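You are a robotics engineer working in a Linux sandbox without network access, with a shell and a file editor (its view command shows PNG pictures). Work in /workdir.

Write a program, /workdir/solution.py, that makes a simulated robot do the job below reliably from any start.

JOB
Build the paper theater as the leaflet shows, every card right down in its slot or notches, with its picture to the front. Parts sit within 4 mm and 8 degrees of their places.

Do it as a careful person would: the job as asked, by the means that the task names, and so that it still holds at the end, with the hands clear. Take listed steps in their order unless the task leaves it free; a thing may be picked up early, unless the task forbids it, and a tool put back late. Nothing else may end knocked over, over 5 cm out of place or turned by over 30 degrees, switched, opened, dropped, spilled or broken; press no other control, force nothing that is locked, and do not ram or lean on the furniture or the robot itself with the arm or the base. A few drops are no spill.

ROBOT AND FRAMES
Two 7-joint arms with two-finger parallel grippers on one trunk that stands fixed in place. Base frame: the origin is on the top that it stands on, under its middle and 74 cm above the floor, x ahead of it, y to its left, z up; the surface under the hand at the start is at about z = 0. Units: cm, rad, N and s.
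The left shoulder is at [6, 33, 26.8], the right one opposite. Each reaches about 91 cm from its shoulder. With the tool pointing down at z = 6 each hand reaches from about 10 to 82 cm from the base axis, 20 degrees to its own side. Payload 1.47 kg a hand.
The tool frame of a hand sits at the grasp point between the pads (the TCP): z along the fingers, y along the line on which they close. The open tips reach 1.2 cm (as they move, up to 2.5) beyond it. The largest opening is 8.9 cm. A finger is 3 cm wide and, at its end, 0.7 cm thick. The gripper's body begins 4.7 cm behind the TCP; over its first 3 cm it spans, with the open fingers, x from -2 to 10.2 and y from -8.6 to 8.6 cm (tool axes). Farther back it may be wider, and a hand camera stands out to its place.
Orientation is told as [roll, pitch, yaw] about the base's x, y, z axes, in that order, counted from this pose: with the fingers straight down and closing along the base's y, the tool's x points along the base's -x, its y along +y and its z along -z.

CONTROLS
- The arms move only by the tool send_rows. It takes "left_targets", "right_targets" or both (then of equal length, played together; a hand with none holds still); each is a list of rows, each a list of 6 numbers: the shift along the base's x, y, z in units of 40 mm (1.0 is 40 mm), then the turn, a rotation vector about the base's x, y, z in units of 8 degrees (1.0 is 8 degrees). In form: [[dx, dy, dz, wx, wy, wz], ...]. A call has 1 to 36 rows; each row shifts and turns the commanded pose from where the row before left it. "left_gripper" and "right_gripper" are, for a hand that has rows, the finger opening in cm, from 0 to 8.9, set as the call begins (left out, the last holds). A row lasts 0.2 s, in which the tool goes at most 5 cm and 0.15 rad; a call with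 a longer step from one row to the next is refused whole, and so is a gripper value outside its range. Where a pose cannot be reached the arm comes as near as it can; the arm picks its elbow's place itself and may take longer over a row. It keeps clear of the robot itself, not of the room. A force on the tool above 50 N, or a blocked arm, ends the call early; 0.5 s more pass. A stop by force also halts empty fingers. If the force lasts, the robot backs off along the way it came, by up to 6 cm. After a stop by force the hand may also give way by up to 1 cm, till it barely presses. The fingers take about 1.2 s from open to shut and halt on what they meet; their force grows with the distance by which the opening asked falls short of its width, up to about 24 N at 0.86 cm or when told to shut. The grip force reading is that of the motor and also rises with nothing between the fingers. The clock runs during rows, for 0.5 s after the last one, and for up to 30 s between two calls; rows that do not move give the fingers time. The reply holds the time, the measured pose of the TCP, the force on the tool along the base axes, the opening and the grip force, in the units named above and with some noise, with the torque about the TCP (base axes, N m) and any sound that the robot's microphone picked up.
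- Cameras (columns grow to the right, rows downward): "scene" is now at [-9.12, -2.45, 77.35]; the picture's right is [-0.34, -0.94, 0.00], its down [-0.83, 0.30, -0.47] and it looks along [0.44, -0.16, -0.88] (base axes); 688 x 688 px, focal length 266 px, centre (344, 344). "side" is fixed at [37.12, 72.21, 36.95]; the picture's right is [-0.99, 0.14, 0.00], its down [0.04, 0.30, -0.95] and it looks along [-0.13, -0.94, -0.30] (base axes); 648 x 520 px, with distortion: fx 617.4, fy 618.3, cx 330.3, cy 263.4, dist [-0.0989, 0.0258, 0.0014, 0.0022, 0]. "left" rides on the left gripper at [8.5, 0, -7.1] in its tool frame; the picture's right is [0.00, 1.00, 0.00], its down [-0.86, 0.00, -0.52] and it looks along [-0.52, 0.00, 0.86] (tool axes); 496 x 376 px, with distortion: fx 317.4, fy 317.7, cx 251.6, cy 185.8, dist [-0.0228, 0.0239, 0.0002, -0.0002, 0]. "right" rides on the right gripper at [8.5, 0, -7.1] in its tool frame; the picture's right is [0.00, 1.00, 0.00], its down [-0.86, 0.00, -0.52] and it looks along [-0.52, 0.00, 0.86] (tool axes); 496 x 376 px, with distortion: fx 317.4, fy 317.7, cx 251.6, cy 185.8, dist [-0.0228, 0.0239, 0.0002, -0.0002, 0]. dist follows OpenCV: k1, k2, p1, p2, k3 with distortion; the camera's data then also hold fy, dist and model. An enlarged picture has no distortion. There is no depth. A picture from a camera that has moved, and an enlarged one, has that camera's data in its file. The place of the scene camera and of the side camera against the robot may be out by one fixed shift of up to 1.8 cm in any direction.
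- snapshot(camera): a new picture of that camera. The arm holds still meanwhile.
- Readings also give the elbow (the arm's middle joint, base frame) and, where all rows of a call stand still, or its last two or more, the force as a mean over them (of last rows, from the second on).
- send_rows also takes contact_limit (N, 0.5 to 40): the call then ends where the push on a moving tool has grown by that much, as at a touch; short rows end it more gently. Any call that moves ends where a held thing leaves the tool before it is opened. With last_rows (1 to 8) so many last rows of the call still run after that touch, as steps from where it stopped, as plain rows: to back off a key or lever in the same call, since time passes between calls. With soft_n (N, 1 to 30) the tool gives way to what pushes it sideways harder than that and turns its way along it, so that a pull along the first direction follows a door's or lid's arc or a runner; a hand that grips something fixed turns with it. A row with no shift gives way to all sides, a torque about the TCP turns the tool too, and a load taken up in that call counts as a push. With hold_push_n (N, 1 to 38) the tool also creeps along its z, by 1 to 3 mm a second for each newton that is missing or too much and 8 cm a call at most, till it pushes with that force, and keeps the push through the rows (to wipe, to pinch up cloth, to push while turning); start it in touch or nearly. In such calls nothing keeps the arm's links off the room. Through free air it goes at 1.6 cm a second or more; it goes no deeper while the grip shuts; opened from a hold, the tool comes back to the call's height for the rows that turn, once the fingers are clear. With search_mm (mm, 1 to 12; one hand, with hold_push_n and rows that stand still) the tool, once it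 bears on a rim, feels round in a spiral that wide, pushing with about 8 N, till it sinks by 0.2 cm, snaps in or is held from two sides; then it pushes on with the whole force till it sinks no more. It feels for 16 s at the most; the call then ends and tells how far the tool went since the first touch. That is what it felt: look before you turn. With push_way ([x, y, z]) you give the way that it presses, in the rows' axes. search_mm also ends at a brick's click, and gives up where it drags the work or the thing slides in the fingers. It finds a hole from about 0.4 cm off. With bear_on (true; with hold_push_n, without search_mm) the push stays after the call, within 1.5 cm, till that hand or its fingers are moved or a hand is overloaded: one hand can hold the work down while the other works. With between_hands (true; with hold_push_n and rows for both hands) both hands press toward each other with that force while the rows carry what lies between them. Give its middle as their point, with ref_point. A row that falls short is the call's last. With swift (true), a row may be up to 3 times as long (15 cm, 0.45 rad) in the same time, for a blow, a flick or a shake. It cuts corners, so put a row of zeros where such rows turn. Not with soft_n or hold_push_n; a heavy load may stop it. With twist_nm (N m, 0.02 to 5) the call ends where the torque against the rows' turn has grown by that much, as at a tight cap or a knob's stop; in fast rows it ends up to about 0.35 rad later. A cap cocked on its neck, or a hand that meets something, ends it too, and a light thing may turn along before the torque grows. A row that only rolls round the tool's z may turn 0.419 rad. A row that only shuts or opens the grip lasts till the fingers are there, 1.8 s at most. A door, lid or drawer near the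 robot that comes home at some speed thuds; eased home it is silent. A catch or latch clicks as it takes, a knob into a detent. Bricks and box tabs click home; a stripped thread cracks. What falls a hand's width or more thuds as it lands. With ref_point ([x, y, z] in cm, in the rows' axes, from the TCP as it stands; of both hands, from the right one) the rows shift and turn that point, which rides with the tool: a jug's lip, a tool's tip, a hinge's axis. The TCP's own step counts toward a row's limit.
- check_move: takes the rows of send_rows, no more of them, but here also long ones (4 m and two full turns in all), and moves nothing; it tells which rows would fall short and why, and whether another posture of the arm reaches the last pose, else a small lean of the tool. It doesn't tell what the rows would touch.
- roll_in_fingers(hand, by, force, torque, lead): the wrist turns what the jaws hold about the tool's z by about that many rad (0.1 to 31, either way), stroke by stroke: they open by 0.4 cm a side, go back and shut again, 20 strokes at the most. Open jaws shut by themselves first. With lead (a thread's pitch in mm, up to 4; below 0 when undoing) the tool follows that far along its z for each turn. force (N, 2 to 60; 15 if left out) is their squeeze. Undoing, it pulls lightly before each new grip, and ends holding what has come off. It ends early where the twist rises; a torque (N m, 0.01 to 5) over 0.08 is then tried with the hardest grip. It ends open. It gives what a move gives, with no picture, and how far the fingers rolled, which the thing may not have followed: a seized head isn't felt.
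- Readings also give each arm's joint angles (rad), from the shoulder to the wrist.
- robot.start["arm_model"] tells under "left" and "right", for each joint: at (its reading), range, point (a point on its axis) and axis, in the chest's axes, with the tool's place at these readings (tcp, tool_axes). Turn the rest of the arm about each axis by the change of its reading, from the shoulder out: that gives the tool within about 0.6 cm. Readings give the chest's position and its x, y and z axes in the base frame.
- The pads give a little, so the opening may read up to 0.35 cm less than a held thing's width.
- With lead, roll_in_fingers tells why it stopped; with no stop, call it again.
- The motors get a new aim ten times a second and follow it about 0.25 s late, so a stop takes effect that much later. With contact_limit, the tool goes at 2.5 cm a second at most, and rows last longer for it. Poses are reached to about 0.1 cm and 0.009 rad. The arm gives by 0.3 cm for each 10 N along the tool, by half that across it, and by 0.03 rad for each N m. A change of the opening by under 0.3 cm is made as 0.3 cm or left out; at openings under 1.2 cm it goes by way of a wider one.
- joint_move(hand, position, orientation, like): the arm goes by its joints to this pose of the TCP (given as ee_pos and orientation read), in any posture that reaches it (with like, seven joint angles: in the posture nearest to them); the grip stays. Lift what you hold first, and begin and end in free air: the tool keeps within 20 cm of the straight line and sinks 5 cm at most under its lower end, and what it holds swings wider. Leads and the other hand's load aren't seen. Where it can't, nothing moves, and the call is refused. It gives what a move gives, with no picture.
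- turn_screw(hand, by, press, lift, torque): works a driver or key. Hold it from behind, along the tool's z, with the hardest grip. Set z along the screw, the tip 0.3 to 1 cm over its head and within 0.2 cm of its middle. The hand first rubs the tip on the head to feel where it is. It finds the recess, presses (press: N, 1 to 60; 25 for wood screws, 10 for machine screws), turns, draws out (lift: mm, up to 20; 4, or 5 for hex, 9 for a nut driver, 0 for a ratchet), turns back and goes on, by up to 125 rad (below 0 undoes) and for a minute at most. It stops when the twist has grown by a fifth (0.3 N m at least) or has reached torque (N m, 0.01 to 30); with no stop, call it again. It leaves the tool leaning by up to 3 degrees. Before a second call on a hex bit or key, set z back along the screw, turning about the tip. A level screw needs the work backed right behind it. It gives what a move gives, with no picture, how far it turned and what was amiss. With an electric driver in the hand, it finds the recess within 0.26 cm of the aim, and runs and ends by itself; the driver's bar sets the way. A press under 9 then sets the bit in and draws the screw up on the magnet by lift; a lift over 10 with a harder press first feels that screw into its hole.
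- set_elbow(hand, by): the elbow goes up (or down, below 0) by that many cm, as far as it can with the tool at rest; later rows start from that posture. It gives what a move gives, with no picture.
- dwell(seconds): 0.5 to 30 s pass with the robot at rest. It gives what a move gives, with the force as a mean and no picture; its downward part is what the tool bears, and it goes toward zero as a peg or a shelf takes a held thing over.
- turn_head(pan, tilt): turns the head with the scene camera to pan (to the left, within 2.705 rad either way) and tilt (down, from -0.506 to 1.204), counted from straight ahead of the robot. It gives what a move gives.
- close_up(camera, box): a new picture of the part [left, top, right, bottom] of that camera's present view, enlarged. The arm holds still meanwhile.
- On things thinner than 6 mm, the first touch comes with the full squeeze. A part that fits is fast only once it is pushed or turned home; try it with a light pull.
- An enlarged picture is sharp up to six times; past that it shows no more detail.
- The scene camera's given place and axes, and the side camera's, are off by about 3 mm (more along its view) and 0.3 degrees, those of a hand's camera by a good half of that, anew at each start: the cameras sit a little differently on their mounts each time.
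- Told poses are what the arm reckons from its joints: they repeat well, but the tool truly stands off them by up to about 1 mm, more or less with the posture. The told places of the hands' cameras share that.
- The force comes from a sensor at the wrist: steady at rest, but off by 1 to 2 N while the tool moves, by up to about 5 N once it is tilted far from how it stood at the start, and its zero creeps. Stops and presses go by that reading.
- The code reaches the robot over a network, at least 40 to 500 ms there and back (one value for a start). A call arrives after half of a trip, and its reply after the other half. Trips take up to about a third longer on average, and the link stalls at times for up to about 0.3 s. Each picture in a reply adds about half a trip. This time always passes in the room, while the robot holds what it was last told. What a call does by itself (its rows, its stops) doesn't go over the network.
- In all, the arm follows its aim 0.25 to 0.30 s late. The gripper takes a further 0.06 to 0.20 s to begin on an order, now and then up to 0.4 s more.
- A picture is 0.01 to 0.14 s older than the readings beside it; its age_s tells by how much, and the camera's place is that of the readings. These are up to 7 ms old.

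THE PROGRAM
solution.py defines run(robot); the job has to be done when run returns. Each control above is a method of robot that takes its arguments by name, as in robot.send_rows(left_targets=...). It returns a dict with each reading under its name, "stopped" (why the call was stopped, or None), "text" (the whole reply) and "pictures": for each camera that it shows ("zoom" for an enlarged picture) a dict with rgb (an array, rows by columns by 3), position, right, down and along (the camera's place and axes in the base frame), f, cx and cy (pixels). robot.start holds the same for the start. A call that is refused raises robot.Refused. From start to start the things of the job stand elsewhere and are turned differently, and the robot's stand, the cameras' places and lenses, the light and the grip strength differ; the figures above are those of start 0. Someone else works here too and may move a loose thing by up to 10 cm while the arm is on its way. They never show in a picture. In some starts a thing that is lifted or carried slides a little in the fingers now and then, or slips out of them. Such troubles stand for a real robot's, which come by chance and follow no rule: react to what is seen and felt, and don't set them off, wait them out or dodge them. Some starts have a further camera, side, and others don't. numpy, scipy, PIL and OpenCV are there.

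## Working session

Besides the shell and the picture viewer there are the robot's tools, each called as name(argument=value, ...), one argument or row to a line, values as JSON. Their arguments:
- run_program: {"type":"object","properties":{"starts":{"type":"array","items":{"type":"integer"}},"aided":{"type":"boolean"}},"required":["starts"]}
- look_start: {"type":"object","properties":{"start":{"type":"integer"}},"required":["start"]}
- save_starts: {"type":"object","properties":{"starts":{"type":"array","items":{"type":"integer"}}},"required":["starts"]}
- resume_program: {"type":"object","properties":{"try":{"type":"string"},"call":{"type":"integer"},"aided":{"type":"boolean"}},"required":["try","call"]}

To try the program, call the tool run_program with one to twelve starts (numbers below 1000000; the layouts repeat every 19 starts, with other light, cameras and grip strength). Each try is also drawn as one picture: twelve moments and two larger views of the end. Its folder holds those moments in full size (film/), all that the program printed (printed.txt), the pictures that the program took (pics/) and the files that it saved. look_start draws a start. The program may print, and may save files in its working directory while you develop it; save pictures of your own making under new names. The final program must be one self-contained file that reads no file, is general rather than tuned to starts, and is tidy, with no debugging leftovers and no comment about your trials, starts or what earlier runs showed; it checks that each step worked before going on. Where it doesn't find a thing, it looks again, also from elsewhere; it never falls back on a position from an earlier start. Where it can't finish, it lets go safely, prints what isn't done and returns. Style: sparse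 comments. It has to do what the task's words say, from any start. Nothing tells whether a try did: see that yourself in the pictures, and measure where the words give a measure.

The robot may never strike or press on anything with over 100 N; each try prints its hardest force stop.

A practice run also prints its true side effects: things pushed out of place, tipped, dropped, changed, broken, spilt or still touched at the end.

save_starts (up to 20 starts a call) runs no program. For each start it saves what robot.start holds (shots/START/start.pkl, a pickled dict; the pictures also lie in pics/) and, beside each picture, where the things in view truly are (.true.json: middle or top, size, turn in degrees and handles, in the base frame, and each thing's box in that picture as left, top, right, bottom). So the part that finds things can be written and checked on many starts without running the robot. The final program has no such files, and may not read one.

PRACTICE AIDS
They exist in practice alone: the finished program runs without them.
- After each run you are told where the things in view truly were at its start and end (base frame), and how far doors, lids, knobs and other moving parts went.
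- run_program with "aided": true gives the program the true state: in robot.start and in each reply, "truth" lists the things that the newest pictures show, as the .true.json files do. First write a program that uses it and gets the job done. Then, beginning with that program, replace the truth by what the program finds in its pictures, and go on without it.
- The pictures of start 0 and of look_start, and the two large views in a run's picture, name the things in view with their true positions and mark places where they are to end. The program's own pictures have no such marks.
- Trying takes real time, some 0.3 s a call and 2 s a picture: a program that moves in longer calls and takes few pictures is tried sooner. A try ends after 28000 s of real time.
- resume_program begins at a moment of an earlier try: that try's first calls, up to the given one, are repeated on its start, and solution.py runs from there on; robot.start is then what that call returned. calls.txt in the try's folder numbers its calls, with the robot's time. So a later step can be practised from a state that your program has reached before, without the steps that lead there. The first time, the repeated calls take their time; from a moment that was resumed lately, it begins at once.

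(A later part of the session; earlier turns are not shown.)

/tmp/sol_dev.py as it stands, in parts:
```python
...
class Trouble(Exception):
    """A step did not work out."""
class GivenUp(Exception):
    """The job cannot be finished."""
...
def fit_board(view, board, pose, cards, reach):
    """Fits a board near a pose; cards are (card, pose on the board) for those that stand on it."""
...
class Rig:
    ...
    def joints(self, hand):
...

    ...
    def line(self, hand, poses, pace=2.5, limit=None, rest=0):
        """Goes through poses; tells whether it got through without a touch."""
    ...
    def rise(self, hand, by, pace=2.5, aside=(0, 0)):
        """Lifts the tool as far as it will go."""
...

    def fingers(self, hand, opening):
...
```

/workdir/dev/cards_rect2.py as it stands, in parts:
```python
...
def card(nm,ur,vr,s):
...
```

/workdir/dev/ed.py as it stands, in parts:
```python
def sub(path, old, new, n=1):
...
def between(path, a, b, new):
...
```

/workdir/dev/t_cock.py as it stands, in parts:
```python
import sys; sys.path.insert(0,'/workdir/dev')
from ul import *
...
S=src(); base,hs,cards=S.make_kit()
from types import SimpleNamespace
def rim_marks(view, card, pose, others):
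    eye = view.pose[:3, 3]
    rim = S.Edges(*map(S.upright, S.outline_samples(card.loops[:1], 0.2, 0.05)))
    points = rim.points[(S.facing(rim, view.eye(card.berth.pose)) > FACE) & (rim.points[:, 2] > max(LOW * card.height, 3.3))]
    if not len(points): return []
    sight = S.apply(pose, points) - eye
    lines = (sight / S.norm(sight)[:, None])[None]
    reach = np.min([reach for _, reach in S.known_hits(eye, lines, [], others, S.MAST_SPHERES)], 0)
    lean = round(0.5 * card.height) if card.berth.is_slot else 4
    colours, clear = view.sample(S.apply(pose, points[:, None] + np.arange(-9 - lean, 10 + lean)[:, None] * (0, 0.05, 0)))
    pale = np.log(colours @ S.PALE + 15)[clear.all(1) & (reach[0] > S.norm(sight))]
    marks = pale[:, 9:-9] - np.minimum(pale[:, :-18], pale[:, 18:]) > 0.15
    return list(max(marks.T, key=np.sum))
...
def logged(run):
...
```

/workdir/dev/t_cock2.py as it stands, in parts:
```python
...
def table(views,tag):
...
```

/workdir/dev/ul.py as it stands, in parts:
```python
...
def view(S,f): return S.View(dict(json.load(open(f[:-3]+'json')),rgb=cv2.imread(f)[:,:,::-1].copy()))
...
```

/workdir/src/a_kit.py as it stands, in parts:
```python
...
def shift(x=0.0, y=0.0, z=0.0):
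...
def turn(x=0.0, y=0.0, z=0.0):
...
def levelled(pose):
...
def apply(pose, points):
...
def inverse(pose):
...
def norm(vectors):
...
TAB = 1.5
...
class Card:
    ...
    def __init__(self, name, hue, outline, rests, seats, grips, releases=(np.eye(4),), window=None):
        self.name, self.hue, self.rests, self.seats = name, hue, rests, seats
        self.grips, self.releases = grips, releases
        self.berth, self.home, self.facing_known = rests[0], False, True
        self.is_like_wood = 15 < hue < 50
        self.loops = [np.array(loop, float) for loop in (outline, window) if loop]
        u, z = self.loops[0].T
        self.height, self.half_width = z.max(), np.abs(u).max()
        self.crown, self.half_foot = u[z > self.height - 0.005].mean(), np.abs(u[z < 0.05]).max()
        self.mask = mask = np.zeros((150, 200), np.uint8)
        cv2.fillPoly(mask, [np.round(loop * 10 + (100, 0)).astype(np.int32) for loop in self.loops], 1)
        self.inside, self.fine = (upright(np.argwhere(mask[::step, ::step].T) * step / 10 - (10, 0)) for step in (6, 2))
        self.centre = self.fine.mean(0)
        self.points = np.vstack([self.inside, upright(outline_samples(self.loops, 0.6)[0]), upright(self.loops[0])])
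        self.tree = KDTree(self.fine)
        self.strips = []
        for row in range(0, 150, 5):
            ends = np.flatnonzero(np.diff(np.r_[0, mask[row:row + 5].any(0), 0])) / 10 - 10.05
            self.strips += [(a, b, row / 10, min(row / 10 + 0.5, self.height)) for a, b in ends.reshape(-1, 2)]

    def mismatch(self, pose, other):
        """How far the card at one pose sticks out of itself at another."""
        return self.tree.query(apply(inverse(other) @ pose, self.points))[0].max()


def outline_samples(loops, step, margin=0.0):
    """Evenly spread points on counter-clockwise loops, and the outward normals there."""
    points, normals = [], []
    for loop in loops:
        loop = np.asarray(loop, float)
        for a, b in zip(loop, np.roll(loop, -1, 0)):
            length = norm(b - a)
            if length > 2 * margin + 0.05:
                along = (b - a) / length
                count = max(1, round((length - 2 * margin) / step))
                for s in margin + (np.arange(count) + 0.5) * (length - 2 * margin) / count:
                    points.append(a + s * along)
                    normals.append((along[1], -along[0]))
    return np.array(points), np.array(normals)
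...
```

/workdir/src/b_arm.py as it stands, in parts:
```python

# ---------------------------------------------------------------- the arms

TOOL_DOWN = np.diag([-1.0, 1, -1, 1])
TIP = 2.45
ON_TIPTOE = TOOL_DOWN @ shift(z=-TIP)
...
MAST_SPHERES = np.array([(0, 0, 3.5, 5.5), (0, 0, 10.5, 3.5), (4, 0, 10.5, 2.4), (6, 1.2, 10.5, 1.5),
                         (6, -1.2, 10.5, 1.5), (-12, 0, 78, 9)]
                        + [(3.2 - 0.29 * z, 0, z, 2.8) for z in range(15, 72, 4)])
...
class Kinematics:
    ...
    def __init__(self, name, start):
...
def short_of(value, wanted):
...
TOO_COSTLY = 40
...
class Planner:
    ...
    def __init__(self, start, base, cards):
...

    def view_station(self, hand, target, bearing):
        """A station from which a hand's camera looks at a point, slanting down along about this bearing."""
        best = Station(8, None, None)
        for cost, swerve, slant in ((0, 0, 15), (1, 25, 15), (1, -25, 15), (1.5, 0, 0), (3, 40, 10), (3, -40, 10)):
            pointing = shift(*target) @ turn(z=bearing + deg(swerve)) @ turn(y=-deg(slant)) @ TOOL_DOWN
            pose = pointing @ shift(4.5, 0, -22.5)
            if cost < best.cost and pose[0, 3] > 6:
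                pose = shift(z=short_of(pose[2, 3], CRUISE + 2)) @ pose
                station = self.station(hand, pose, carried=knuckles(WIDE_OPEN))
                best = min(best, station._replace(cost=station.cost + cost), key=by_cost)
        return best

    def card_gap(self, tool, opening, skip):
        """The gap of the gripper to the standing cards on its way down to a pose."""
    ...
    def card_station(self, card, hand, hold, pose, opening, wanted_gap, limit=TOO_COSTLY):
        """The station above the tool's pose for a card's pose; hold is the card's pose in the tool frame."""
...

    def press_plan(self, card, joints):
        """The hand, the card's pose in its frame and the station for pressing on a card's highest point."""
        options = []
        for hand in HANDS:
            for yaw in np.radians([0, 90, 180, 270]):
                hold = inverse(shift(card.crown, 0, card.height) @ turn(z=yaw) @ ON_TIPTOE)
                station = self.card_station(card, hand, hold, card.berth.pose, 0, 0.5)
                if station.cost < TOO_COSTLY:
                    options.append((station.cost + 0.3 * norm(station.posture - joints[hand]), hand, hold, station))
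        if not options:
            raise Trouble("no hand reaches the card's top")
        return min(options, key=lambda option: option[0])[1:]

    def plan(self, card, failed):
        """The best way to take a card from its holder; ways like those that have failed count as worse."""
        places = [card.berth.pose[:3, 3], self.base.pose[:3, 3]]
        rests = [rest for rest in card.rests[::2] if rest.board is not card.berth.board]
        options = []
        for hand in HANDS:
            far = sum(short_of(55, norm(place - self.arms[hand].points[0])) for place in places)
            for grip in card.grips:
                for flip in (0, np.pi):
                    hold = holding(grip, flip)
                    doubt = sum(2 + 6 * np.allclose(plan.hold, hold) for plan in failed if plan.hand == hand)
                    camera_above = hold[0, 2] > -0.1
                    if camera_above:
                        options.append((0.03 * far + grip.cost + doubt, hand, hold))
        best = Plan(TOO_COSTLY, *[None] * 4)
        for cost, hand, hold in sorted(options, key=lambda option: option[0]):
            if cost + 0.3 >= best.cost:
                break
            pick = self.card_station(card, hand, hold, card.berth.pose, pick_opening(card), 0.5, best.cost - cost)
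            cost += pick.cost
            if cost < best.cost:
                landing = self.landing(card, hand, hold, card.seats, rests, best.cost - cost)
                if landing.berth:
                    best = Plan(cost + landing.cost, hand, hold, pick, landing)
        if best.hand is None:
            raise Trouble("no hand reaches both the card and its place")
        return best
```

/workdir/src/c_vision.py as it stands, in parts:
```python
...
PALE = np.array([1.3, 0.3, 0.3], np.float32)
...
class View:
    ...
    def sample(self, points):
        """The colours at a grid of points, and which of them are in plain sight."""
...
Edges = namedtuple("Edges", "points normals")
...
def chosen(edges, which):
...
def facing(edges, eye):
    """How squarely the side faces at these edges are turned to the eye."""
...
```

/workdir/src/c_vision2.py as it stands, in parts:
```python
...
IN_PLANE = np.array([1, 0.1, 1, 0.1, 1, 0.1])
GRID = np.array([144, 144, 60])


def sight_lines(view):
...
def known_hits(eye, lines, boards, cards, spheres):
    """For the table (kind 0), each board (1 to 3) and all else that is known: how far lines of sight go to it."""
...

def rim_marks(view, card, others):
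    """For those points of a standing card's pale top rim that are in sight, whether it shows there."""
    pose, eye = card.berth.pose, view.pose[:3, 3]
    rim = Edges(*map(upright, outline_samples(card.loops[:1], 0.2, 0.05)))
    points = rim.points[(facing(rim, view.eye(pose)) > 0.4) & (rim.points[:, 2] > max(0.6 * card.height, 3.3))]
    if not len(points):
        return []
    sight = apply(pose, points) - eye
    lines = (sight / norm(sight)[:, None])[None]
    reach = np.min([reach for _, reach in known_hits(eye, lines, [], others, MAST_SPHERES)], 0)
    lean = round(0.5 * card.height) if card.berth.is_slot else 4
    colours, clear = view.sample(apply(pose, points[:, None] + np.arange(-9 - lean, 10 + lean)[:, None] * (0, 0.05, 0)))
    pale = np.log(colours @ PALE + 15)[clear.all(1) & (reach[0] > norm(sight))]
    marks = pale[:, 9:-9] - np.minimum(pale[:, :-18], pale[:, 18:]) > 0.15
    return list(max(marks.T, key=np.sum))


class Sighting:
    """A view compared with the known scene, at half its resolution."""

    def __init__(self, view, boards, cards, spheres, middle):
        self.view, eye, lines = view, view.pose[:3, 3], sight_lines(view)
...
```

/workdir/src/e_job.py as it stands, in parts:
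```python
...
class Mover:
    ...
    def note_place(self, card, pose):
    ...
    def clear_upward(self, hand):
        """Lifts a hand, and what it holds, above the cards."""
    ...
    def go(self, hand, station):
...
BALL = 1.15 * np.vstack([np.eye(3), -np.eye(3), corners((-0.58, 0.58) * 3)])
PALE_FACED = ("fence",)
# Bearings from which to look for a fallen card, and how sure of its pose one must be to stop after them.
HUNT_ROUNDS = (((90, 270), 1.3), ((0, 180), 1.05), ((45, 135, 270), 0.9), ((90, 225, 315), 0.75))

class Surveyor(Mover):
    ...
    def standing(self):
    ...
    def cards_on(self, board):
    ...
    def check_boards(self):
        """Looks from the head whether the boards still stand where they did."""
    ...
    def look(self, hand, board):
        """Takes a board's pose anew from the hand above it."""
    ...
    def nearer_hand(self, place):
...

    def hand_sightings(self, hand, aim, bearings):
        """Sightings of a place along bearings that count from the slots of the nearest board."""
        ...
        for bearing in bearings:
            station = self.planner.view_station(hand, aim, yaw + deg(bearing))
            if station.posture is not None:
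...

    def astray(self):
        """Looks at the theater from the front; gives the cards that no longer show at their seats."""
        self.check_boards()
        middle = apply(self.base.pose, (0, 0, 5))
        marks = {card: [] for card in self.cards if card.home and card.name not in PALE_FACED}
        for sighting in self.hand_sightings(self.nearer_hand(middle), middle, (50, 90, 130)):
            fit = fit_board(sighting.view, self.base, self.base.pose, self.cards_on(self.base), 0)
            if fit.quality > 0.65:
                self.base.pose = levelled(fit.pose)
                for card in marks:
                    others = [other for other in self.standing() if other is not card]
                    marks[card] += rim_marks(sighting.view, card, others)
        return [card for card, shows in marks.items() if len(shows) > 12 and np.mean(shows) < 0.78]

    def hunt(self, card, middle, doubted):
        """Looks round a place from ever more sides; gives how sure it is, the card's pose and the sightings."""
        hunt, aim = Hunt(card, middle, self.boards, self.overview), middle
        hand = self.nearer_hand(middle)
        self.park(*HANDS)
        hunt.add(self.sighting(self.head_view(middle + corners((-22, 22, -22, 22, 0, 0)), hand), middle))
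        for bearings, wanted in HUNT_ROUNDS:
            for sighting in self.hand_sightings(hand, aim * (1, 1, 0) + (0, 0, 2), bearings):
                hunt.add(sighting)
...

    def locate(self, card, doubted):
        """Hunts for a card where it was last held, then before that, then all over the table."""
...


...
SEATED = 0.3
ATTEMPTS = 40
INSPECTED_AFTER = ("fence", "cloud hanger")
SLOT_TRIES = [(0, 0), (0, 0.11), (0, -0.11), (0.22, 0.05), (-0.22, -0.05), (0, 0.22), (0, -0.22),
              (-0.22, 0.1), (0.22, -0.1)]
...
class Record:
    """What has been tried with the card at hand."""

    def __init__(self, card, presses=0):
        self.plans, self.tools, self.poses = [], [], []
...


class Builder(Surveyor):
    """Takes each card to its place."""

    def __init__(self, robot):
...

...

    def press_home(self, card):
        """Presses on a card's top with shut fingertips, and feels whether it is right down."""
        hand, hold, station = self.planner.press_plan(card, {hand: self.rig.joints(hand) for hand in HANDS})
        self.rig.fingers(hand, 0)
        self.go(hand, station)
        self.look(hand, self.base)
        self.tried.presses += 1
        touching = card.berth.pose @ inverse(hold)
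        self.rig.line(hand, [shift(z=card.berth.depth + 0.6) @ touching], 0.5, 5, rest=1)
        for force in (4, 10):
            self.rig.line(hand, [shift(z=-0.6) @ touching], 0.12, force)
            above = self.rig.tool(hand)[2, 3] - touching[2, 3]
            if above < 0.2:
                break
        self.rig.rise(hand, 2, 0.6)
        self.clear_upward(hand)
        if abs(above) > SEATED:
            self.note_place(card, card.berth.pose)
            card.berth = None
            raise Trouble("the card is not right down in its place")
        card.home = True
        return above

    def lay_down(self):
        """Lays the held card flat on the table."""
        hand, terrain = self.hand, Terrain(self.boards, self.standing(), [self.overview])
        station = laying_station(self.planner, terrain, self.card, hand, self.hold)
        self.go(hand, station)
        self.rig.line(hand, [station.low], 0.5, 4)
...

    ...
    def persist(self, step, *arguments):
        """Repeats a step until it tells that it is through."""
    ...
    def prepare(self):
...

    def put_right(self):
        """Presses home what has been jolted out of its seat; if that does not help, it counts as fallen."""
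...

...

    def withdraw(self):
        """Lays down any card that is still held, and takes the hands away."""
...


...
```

```bash
cd /workdir; export OMP_NUM_THREADS=1; cat dev/ed.py; grep -n "seats\|crown\|\.home" src/c_vision3.py src/c_vision2.py src/c_vision.py src/b_arm.py; python3 - <<'E'
import sys; sys.path.insert(0,'dev')
from ed import *
sub('src/a_kit.py','''        self.berth, self.home, self.facing_known = rests[0], False, True
''','''        self.berth, self.home, self.facing_known = rests[0], False, True
        self.stance, self.jolts = np.eye(4), 0
''')
sub('src/a_kit.py','''        return self.tree.query(apply(inverse(other) @ pose, self.points))[0].max()
''','''        return self.tree.query(apply(inverse(other) @ pose, self.points))[0].max()

    def stances(self):
        """How the card may stand in its berth: right down, raised, or cocked on either shoulder."""
        shoulder = self.half_foot + 0.7
        angles = np.minimum(np.array([0.7, 1.2]) / (2 * shoulder - 0.5), (0.16, 0.28))
        return ([shift(z=z) for z in (0, 0.7, 1.4)]
                + [shift(side * shoulder, 0, TAB) @ turn(y=side * angle) @ shift(-side * shoulder, 0, -TAB)
                   for side in (-1, 1) for angle in angles])

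    def high_spot(self):
        """Where along the card a press brings it down from its stance."""
        if not self.stance[2, 0]:
            return self.crown
        return max(self.loops[0], key=lambda point: point @ (math.copysign(0.7, self.stance[2, 0]), 1))[0]
''')
s=open('src/c_vision2.py').read(); a=s.index('def rim_marks'); b=s.index('class Sighting')
s=s[:a]+'''def rim_marks(view, card, others):
    """For each stance of a card: how much of its pale top rim shows, and how much of it is in sight."""
    pose, eye = card.berth.pose, view.pose[:3, 3]
    rim = Edges(*map(upright, outline_samples(card.loops[:1], 0.2, 0.05)))
    rim = chosen(rim, rim.points[:, 2] > max(0.45 * card.height, 3))
    points = np.array([apply(pose @ shift(play) @ stance, rim.points) for stance in card.stances() for play in PLAY])
    distance = norm(points - eye)
    hits = known_hits(eye, (points - eye) / distance[..., None], [], others, MAST_SPHERES)
    in_sight = (np.min([reach for _, reach in hits], 0) > distance) & (facing(rim, view.eye(pose)) > 0.25)
    span = 9 + (round(0.5 * card.height) if card.berth.is_slot else 4)
    colours, clear = view.sample(points.reshape(-1, 1, 3) + np.arange(-span, span + 1)[:, None] * 0.05 * pose[:3, 1])
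    in_sight = (in_sight.ravel() & clear.all(1)).reshape(-1, len(PLAY), len(rim.points), 1)
    pale = gaussian_filter1d(np.log(colours @ PALE + 15), 1.5).reshape(*in_sight.shape[:3], -1)
    ridge = np.tanh(short_of(np.maximum(pale[..., :-12], pale[..., 12:]), pale[..., 6:-6]) / 0.3)
    return np.array([(ridge * in_sight).sum(2).max((1, 2)), in_sight.sum(2).max((1, 2))])


'''+s[b:]
s=s.replace("GRID = np.array([144, 144, 60])\n","GRID = np.array([144, 144, 60])\nPLAY = (-0.2, 0, 0.2)\n")
open('src/c_vision2.py','w').write(s)
E
cat > dev/t_cock4.py <<'E'
import sys; sys.path.insert(0,'/workdir/dev')
from t_cock import *
T={}
for d in sorted(sum((glob.glob('runs/'+g) for g in sys.argv[1:]),[])):
    run=d.split('/')[-1]; G={}
    for v,f,name in logged(run):
        k=len(f[5])
        if k in(7,10,12) and f[7][1]>0.65 and [n for n,_ in f[5]]==[c.name for c in cards[:k]] and v.clear[330,250]: G.setdefault(k,[]).append((v,S.levelled(f[7][0]),f[1]))
    for k,vs in G.items():
        vs=[x for x in vs if x[2]>vs[-1][2]-5]; out={}
        for v,pose,name in vs:
            base.pose=pose; cs=cards[:k]
            for c in cs: c.berth=c.seats[0]
            for c in cs: out[c]=out.get(c,0)+S.rim_marks(v,c,[o for o in cs if o is not c])
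        for c,(s,n) in out.items():
            sc=100*s/(n+5)
            if n[0]>12: T.setdefault((k,cards.index(c),c.name),[]).append((sc[0],sc[0]-max(sc[3:]),sc[0]-max(sc[1:3]),int(run.split('start')[1]),n[0]))
for k in sorted(T):
    a=np.array(T[k]); print(k[0],'%-12s'%k[2],len(a),'n%d'%a[:,4].min(),'seat min %2.0f (%d) med %2.0f'%(a[:,0].min(),a[a[:,0].argmin(),3],np.median(a[:,0])),' vs cocked %3.0f (%d) med %3.0f'%(a[:,1].min(),a[a[:,1].argmin(),3],np.median(a[:,1])),' vs raised %3.0f (%d) med %3.0f'%(a[:,2].min(),a[a[:,2].argmin(),3],np.median(a[:,2])))
E
time python3 dev/t_cock4.py '03[89]*' '044*'
```

```text
def sub(path, old, new, n=1):
    path='/workdir/src/'+path if not path.startswith('/') else path
    s=open(path).read(); assert s.count(old)==n,(path,old,s.count(old)); open(path,'w').write(s.replace(old,new))
def between(path, a, b, new):
    path='/workdir/src/'+path if not path.startswith('/') else path
    s=open(path).read(); i=s.index(a); j=s.index(b,i+1) if b else len(s); open(path,'w').write(s[:i]+new+s[j:])
src/c_vision3.py:132:        return self.planner.landing(self.card, hand, holding(grip, flip), self.card.seats, self.card.rests, AWKWARD)
src/b_arm.py:296:    def landing(self, card, hand, hold, seats, rests, limit=TOO_COSTLY):
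src/b_arm.py:299:        choices = ([(0, seat, release) for seat in seats for release in card.releases]
src/b_arm.py:315:                hold = inverse(shift(card.crown, 0, card.height) @ turn(z=yaw) @ ON_TIPTOE)
src/b_arm.py:344:                landing = self.landing(card, hand, hold, card.seats, rests, best.cost - cost)Traceback (most recent call last):
  File "<stdin>", line 3, in <module>
  File "/workdir/dev/ed.py", line 3, in sub
    s=open(path).read(); assert s.count(old)==n,(path,old,s.count(old)); open(path,'w').write(s.replace(old,new))
      ~~~~^^^^^^
FileNotFoundError: [Errno 2] No such file or directory: '/workdir/src/src/a_kit.py'
Traceback (most recent call last):
  File "/workdir/dev/t_cock4.py", line 14, in <module>
    for c in cs: out[c]=out.get(c,0)+S.rim_marks(v,c,[o for o in cs if o is not c])
                        ~~~~~~~~~~~~^~~~~~~~~~~~~~~~~~~~~~~~~~~~~~~~~~~~~~~~~~~~~~~
TypeError: unsupported operand type(s) for +: 'int' and 'list'

real	0m1.294s
user	0m1.180s
sys	0m0.108s
```

```bash
cd /workdir; export OMP_NUM_THREADS=1; python3 - <<'E'
import sys; sys.path.insert(0,'dev')
from ed import *
sub('a_kit.py','''        self.berth, self.home, self.facing_known = rests[0], False, True
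''','''        self.berth, self.home, self.facing_known = rests[0], False, True
        self.stance, self.jolts = np.eye(4), 0
''')
sub('a_kit.py','''        return self.tree.query(apply(inverse(other) @ pose, self.points))[0].max()
''','''        return self.tree.query(apply(inverse(other) @ pose, self.points))[0].max()

    def stances(self):
        """How the card may stand in its berth: right down, raised, or cocked on either shoulder."""
        shoulder = self.half_foot + 0.7
        angles = np.minimum(np.array([0.7, 1.2]) / (2 * shoulder - 0.5), (0.16, 0.28))
        return ([shift(z=z) for z in (0, 0.7, 1.4)]
                + [shift(side * shoulder, 0, TAB) @ turn(y=side * angle) @ shift(-side * shoulder, 0, -TAB)
                   for side in (-1, 1) for angle in angles])

    def high_spot(self):
        """Where along the card a press brings it down from its stance."""
        if not self.stance[2, 0]:
            return self.crown
        return max(self.loops[0], key=lambda point: point @ (math.copysign(0.7, self.stance[2, 0]), 1))[0]
''')
between('c_vision2.py','def rim_marks','class Sighting','''def rim_marks(view, card, others):
    """For each stance of a card: how much of its pale top rim shows, and how much of it is in sight."""
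    pose, eye = card.berth.pose, view.pose[:3, 3]
    rim = Edges(*map(upright, outline_samples(card.loops[:1], 0.2, 0.05)))
    rim = chosen(rim, rim.points[:, 2] > max(0.45 * card.height, 3))
    points = np.array([apply(pose @ shift(play) @ stance, rim.points) for stance in card.stances() for play in PLAY])
    distance = norm(points - eye)
    hits = known_hits(eye, (points - eye) / distance[..., None], [], others, MAST_SPHERES)
    in_sight = (np.min([reach for _, reach in hits], 0) > distance) & (facing(rim, view.eye(pose)) > 0.25)
    span = 9 + (round(0.5 * card.height) if card.berth.is_slot else 4)
    colours, clear = view.sample(points.reshape(-1, 1, 3) + np.arange(-span, span + 1)[:, None] * 0.05 * pose[:3, 1])
    in_sight = (in_sight.ravel() & clear.all(1)).reshape(-1, len(PLAY), len(rim.points), 1)
    pale = gaussian_filter1d(np.log(colours @ PALE + 15), 1.5).reshape(*in_sight.shape[:3], -1)
    ridge = np.tanh(short_of(np.maximum(pale[..., :-12], pale[..., 12:]), pale[..., 6:-6]) / 0.3)
    return np.array([(ridge * in_sight).sum(2).max((1, 2)), in_sight.sum(2).max((1, 2))])


''')
sub('c_vision2.py',"GRID = np.array([144, 144, 60])\n","GRID = np.array([144, 144, 60])\nPLAY = (-0.2, 0, 0.2)\n")
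E
time python3 dev/t_cock4.py '03[89]*' '044*'
```

```text
7 night sky    20 n164 seat min 37 (63) med 56  vs cocked  23 (63) med  37  vs raised   2 (63) med  50
7 hill         20 n143 seat min 79 (63) med 93  vs cocked  27 (63) med  32  vs raised  40 (63) med  67
7 pine tree    20 n54 seat min 61 (69) med 72  vs cocked  25 (63) med  44  vs raised   2 (65) med   8
7 cottage      20 n71 seat min 48 (69) med 70  vs cocked  20 (63) med  36  vs raised  10 (75) med  27
7 hedgehog     20 n73 seat min 52 (69) med 64  vs cocked  10 (63) med  20  vs raised  10 (75) med  27
7 toadstool    20 n46 seat min 40 (69) med 56  vs cocked  10 (63) med  19  vs raised   3 (63) med  18
7 fence        20 n86 seat min 19 (62) med 26  vs cocked   7 (65) med  10  vs raised   6 (65) med  18
10 night sky    4 n77 seat min 49 (62) med 66  vs cocked   3 (69) med  31  vs raised   6 (69) med  49
10 hill         4 n58 seat min 85 (69) med 93  vs cocked   1 (69) med  30  vs raised   3 (69) med  79
10 pine tree    3 n44 seat min 67 (62) med 75  vs cocked  40 (62) med  42  vs raised   5 (75) med   8
10 cottage      3 n53 seat min 78 (64) med 79  vs cocked  28 (75) med  35  vs raised  50 (62) med  56
10 hedgehog     4 n20 seat min 52 (62) med 64  vs cocked   1 (69) med  14  vs raised   2 (69) med  43
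10 fence        4 n50 seat min 18 (62) med 28  vs cocked   5 (69) med   8  vs raised   1 (69) med  14
10 stage arch   4 n84 seat min 78 (62) med 79  vs cocked  12 (69) med  37  vs raised   4 (69) med   5
10 left rail    4 n67 seat min 33 (69) med 66  vs cocked  12 (69) med  17  vs raised   7 (69) med  22
10 right rail   4 n38 seat min 49 (75) med 74  vs cocked  -0 (69) med  18  vs raised   1 (69) med  17
12 night sky    18 n218 seat min 35 (59) med 52  vs cocked  19 (59) med  34  vs raised  34 (59) med  50
12 hill         18 n45 seat min 79 (74) med 86  vs cocked  34 (76) med  38  vs raised  68 (76) med  84
12 pine tree    18 n30 seat min 61 (74) med 71  vs cocked  32 (74) med  39  vs raised   3 (70) med  11
12 cottage      18 n37 seat min 44 (69) med 64  vs cocked  16 (67) med  23  vs raised  30 (76) med  41
12 hedgehog     18 n20 seat min 37 (69) med 54  vs cocked   8 (70) med  15  vs raised  25 (70) med  41
12 fence        18 n119 seat min 16 (72) med 21  vs cocked   7 (68) med  10  vs raised  11 (70) med  16
12 stage arch   18 n223 seat min 30 (72) med 77  vs cocked  15 (76) med  34  vs raised   3 (75) med   5
12 left rail    18 n116 seat min 47 (74) med 69  vs cocked   9 (69) med  16  vs raised  11 (69) med  25
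12 right rail   18 n121 seat min 48 (72) med 70  vs cocked  10 (75) med  18  vs raised  12 (72) med  24
12 moon hanger  18 n296 seat min 44 (76) med 68  vs cocked  32 (76) med  55  vs raised  17 (76) med  41
12 cloud hanger 18 n275 seat min 59 (76) med 81  vs cocked  42 (76) med  58  vs raised  55 (76) med  77
real	0m31.984s
user	0m31.367s
sys	0m0.833s
```

```bash
cd /workdir; export OMP_NUM_THREADS=1; python3 - <<'E'
import sys; sys.path.insert(0,'dev')
from ed import *
sub('b_arm.py','''    def view_station(self, hand, target, bearing):''','''    def view_station(self, hand, target, bearing, slant):''')
sub('b_arm.py','''        for cost, swerve, slant in ((0, 0, 15), (1, 25, 15), (1, -25, 15), (1.5, 0, 0), (3, 40, 10), (3, -40, 10)):
            pointing = shift(*target) @ turn(z=bearing + deg(swerve)) @ turn(y=-deg(slant)) @ TOOL_DOWN
''','''        for cost, swerve, share in ((0, 0, 1), (1, 25, 1), (1, -25, 1), (1.5, 0, 0), (3, 40, 0.67), (3, -40, 0.67)):
            pointing = shift(*target) @ turn(z=bearing + deg(swerve)) @ turn(y=-share * slant) @ TOOL_DOWN
''')
between('b_arm.py','    def press_plan','    def plan(','''    def press_tools(self, card):
        """Poses in a card's frame at which shut fingertips rest on its high spot, clear of the other cards."""
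        spot = card.high_spot()
        u, z = card.fine[:, 0] - spot, card.fine[:, 2] + card.height - card.fine[:, 2].max()
        for lean in np.radians([0, 12, -12, 24, -24, 35, -35]):
            for yaw, half_width in ((0, 1.55), (90, 0.72), (180, 1.55), (270, 0.72)):
                height = (z + u * math.tan(lean))[np.abs(u) < half_width * math.cos(lean)].max()
                tool = shift(spot, 0, height) @ turn(y=lean) @ turn(z=deg(yaw)) @ ON_TIPTOE
                if self.card_gap(card.berth.pose @ tool, 0, card) > 0:
                    yield 3 * abs(lean), tool

    def press_plan(self, card, joints):
        """The hand, the tool's pose in the card's frame and the station for pressing a card down."""
        best = TOO_COSTLY, None
        for cost, tool in self.press_tools(card):
            for hand in HANDS if cost < best[0] else ():
                station = self.card_station(card, hand, inverse(tool), card.berth.pose @ card.stance, 0, 0.5)
                if cost + station.cost < best[0]:
                    option = cost + station.cost + 0.3 * norm(station.posture - joints[hand]), hand, tool, station
                    best = min(best, option, key=lambda option: option[0])
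        if best[1] is None:
            raise Trouble("no hand reaches the card's top")
        return best[1:]

''')
sub('e_job.py','''    def hand_sightings(self, hand, aim, bearings):''','''    def hand_sightings(self, hand, aim, bearings, slant=15):''')
sub('e_job.py','''view_station(hand, aim, yaw + deg(bearing))''','''view_station(hand, aim, yaw + deg(bearing), deg(slant))''')
between('e_job.py','    def astray(self)','    def hunt(','''    def astray(self):
        """Looks at the theater from the front and from above; gives the cards that are not right down, and how."""
        self.check_boards()
        middle = apply(self.base.pose, (0, 0, 5))
        hand, marks = self.nearer_hand(middle), {card: [] for card in self.cards if card.home}
        for bearings, slant in INSPECTION:
            for sighting in self.hand_sightings(hand, middle, bearings, slant):
                fit = fit_board(sighting.view, self.base, self.base.pose, self.cards_on(self.base), 0)
                if fit.quality > 0.65:
                    self.base.pose = levelled(fit.pose)
                    for card in marks:
                        others = [other for other in self.standing() if other is not card]
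                        marks[card].append(rim_marks(sighting.view, card, others))
        found = []
        for card in filter(marks.get, marks):
            shown, in_sight = sum(marks[card])
            shares = shown / (in_sight + 5)
            if in_sight[0] > 12 and shares[0] < max(shares.max() - 0.06, 0 if card.name in PALE_FACED else 0.17):
                found.append((card, card.stances()[shares.argmax() if shares.max() > 0.17 else 0]))
        return found

''')
between('e_job.py','    def locate(self','\n\n# ------','''    def locate(self, card, tried):
        """Hunts for a card where it was last held, then before that, then all over the table."""
        places = self.trail + [np.array([x, y, 0.0]) for x, y in ((14, 0), (30, 25), (30, -28), (40, 0))]
        self.check_boards()
        results = []
        for middle, wanted in zip(places, np.linspace(1.1, 0.55, len(places))):
            results.append(self.hunt(card, middle, tried.poses))
            sureness, pose, sightings = max(results, key=lambda result: result[0])
            if sureness > min(wanted, 0.6 if card.jolts or tried.vain_hunts > 5 else 1.1):
                return pose, sightings
            tried.vain_hunts += 1
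        raise GivenUp(f"the {card.name} has dropped and was not found")
''')
sub('e_job.py','''PALE_FACED = ("fence",)
''','''PALE_FACED = ("fence",)
INSPECTION = (((50, 90, 130), 15), ((90, 270), -12))
''')
sub('e_job.py','''("fence", "cloud hanger")''','''("fence", "right rail", "cloud hanger")''')
between('e_job.py','    def __init__(self, card, presses=0)','\n\nclass Builder','''    def __init__(self, card):
        self.plans, self.tools, self.poses = [], [], []
        self.misses = self.dead_ends = self.vain_hunts = self.presses = 0
        self.origin = card.rests[0]
''')
between('e_job.py','    def press_home(','    def lay_down(','''    def press_home(self, card):
        """Presses on a card's top with shut fingertips, and feels whether it is right down."""
        hand, tool, station = self.planner.press_plan(card, {hand: self.rig.joints(hand) for hand in HANDS})
        self.rig.fingers(hand, 0)
        self.go(hand, station)
        self.look(hand, card.berth.board)
        self.tried.presses += 1
        touching = card.berth.pose @ tool
        cocked, card.stance = (card.berth.pose @ card.stance @ tool - touching)[:3, 3], np.eye(4)
        self.rig.line(hand, [shift(*cocked[:2], card.berth.depth + 0.6) @ touching], 0.5, 5, rest=1)
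        if norm(cocked[:2]) > 0.1:
            # Friction would lock a cocked card, unless the fingertips go along with its top.
            self.rig.line(hand, [shift(*cocked) @ shift(z=0.1) @ touching, touching], 0.12, 6)
        for force in (4, 10):
            self.rig.line(hand, [shift(z=-0.6) @ touching], 0.12, force)
            above = self.rig.tool(hand)[2, 3] - touching[2, 3]
            if above < 0.2:
                break
        self.rig.rise(hand, 2, 0.6)
        self.clear_upward(hand)
        if abs(above) > SEATED:
            self.note_place(card, card.berth.pose)
            card.berth = None
            raise Trouble("the card is not right down in its place")
        card.home = True
        return above

''')
between('e_job.py','    def put_right(','    def withdraw(','''    def take_down(self, card):
        """Takes a card back from the theater to its holder."""
        seats, card.seats, card.home = card.seats, card.rests, False
        try:
            self.bring_home(card)
        finally:
            card.seats, card.home = seats, False

    def bring_home(self, card):
        self.tried = Record(card)
        self.persist(self.advance, card)

    def put_right(self, card):
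        """Presses home a card that has been jolted in its seat; if that does not help, it counts as fallen."""
        is_stuck = card.jolts > 2
        for other in self.cards[:self.cards.index(card):-1]:
            if other.home and not other.berth.is_slot and (is_stuck or not list(self.planner.press_tools(card))):
                self.take_down(other)
        self.trail = []
        self.note_place(card, card.berth.pose)
        seat, card.berth = card.berth, None if is_stuck else card.berth
        try:
            self.bring_home(card)
        except GivenUp:
            if self.card is not None:
                raise
            card.berth, card.jolts = seat, MOST_JOLTS + 1

    def build(self):
        self.prepare()
        while left := [card for card in self.cards if not card.home and card.jolts <= MOST_JOLTS]:
            card = left[0]
            is_jolted = card.berth in card.seats
            (self.put_right if is_jolted else self.bring_home)(card)
            if is_jolted or self.tried.poses or card.name in INSPECTED_AFTER:
                with contextlib.suppress(Trouble):
                    for other, stance in self.astray():
                        other.home, other.stance, other.jolts = False, stance, other.jolts + 1
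        if not all(card.home for card in self.cards):
            raise GivenUp("a card has left its place and could not be put back")

''')
sub('e_job.py','ATTEMPTS = 40\n','ATTEMPTS = 40\nMOST_JOLTS = 3\n')
E
```

```text
(no output)
```

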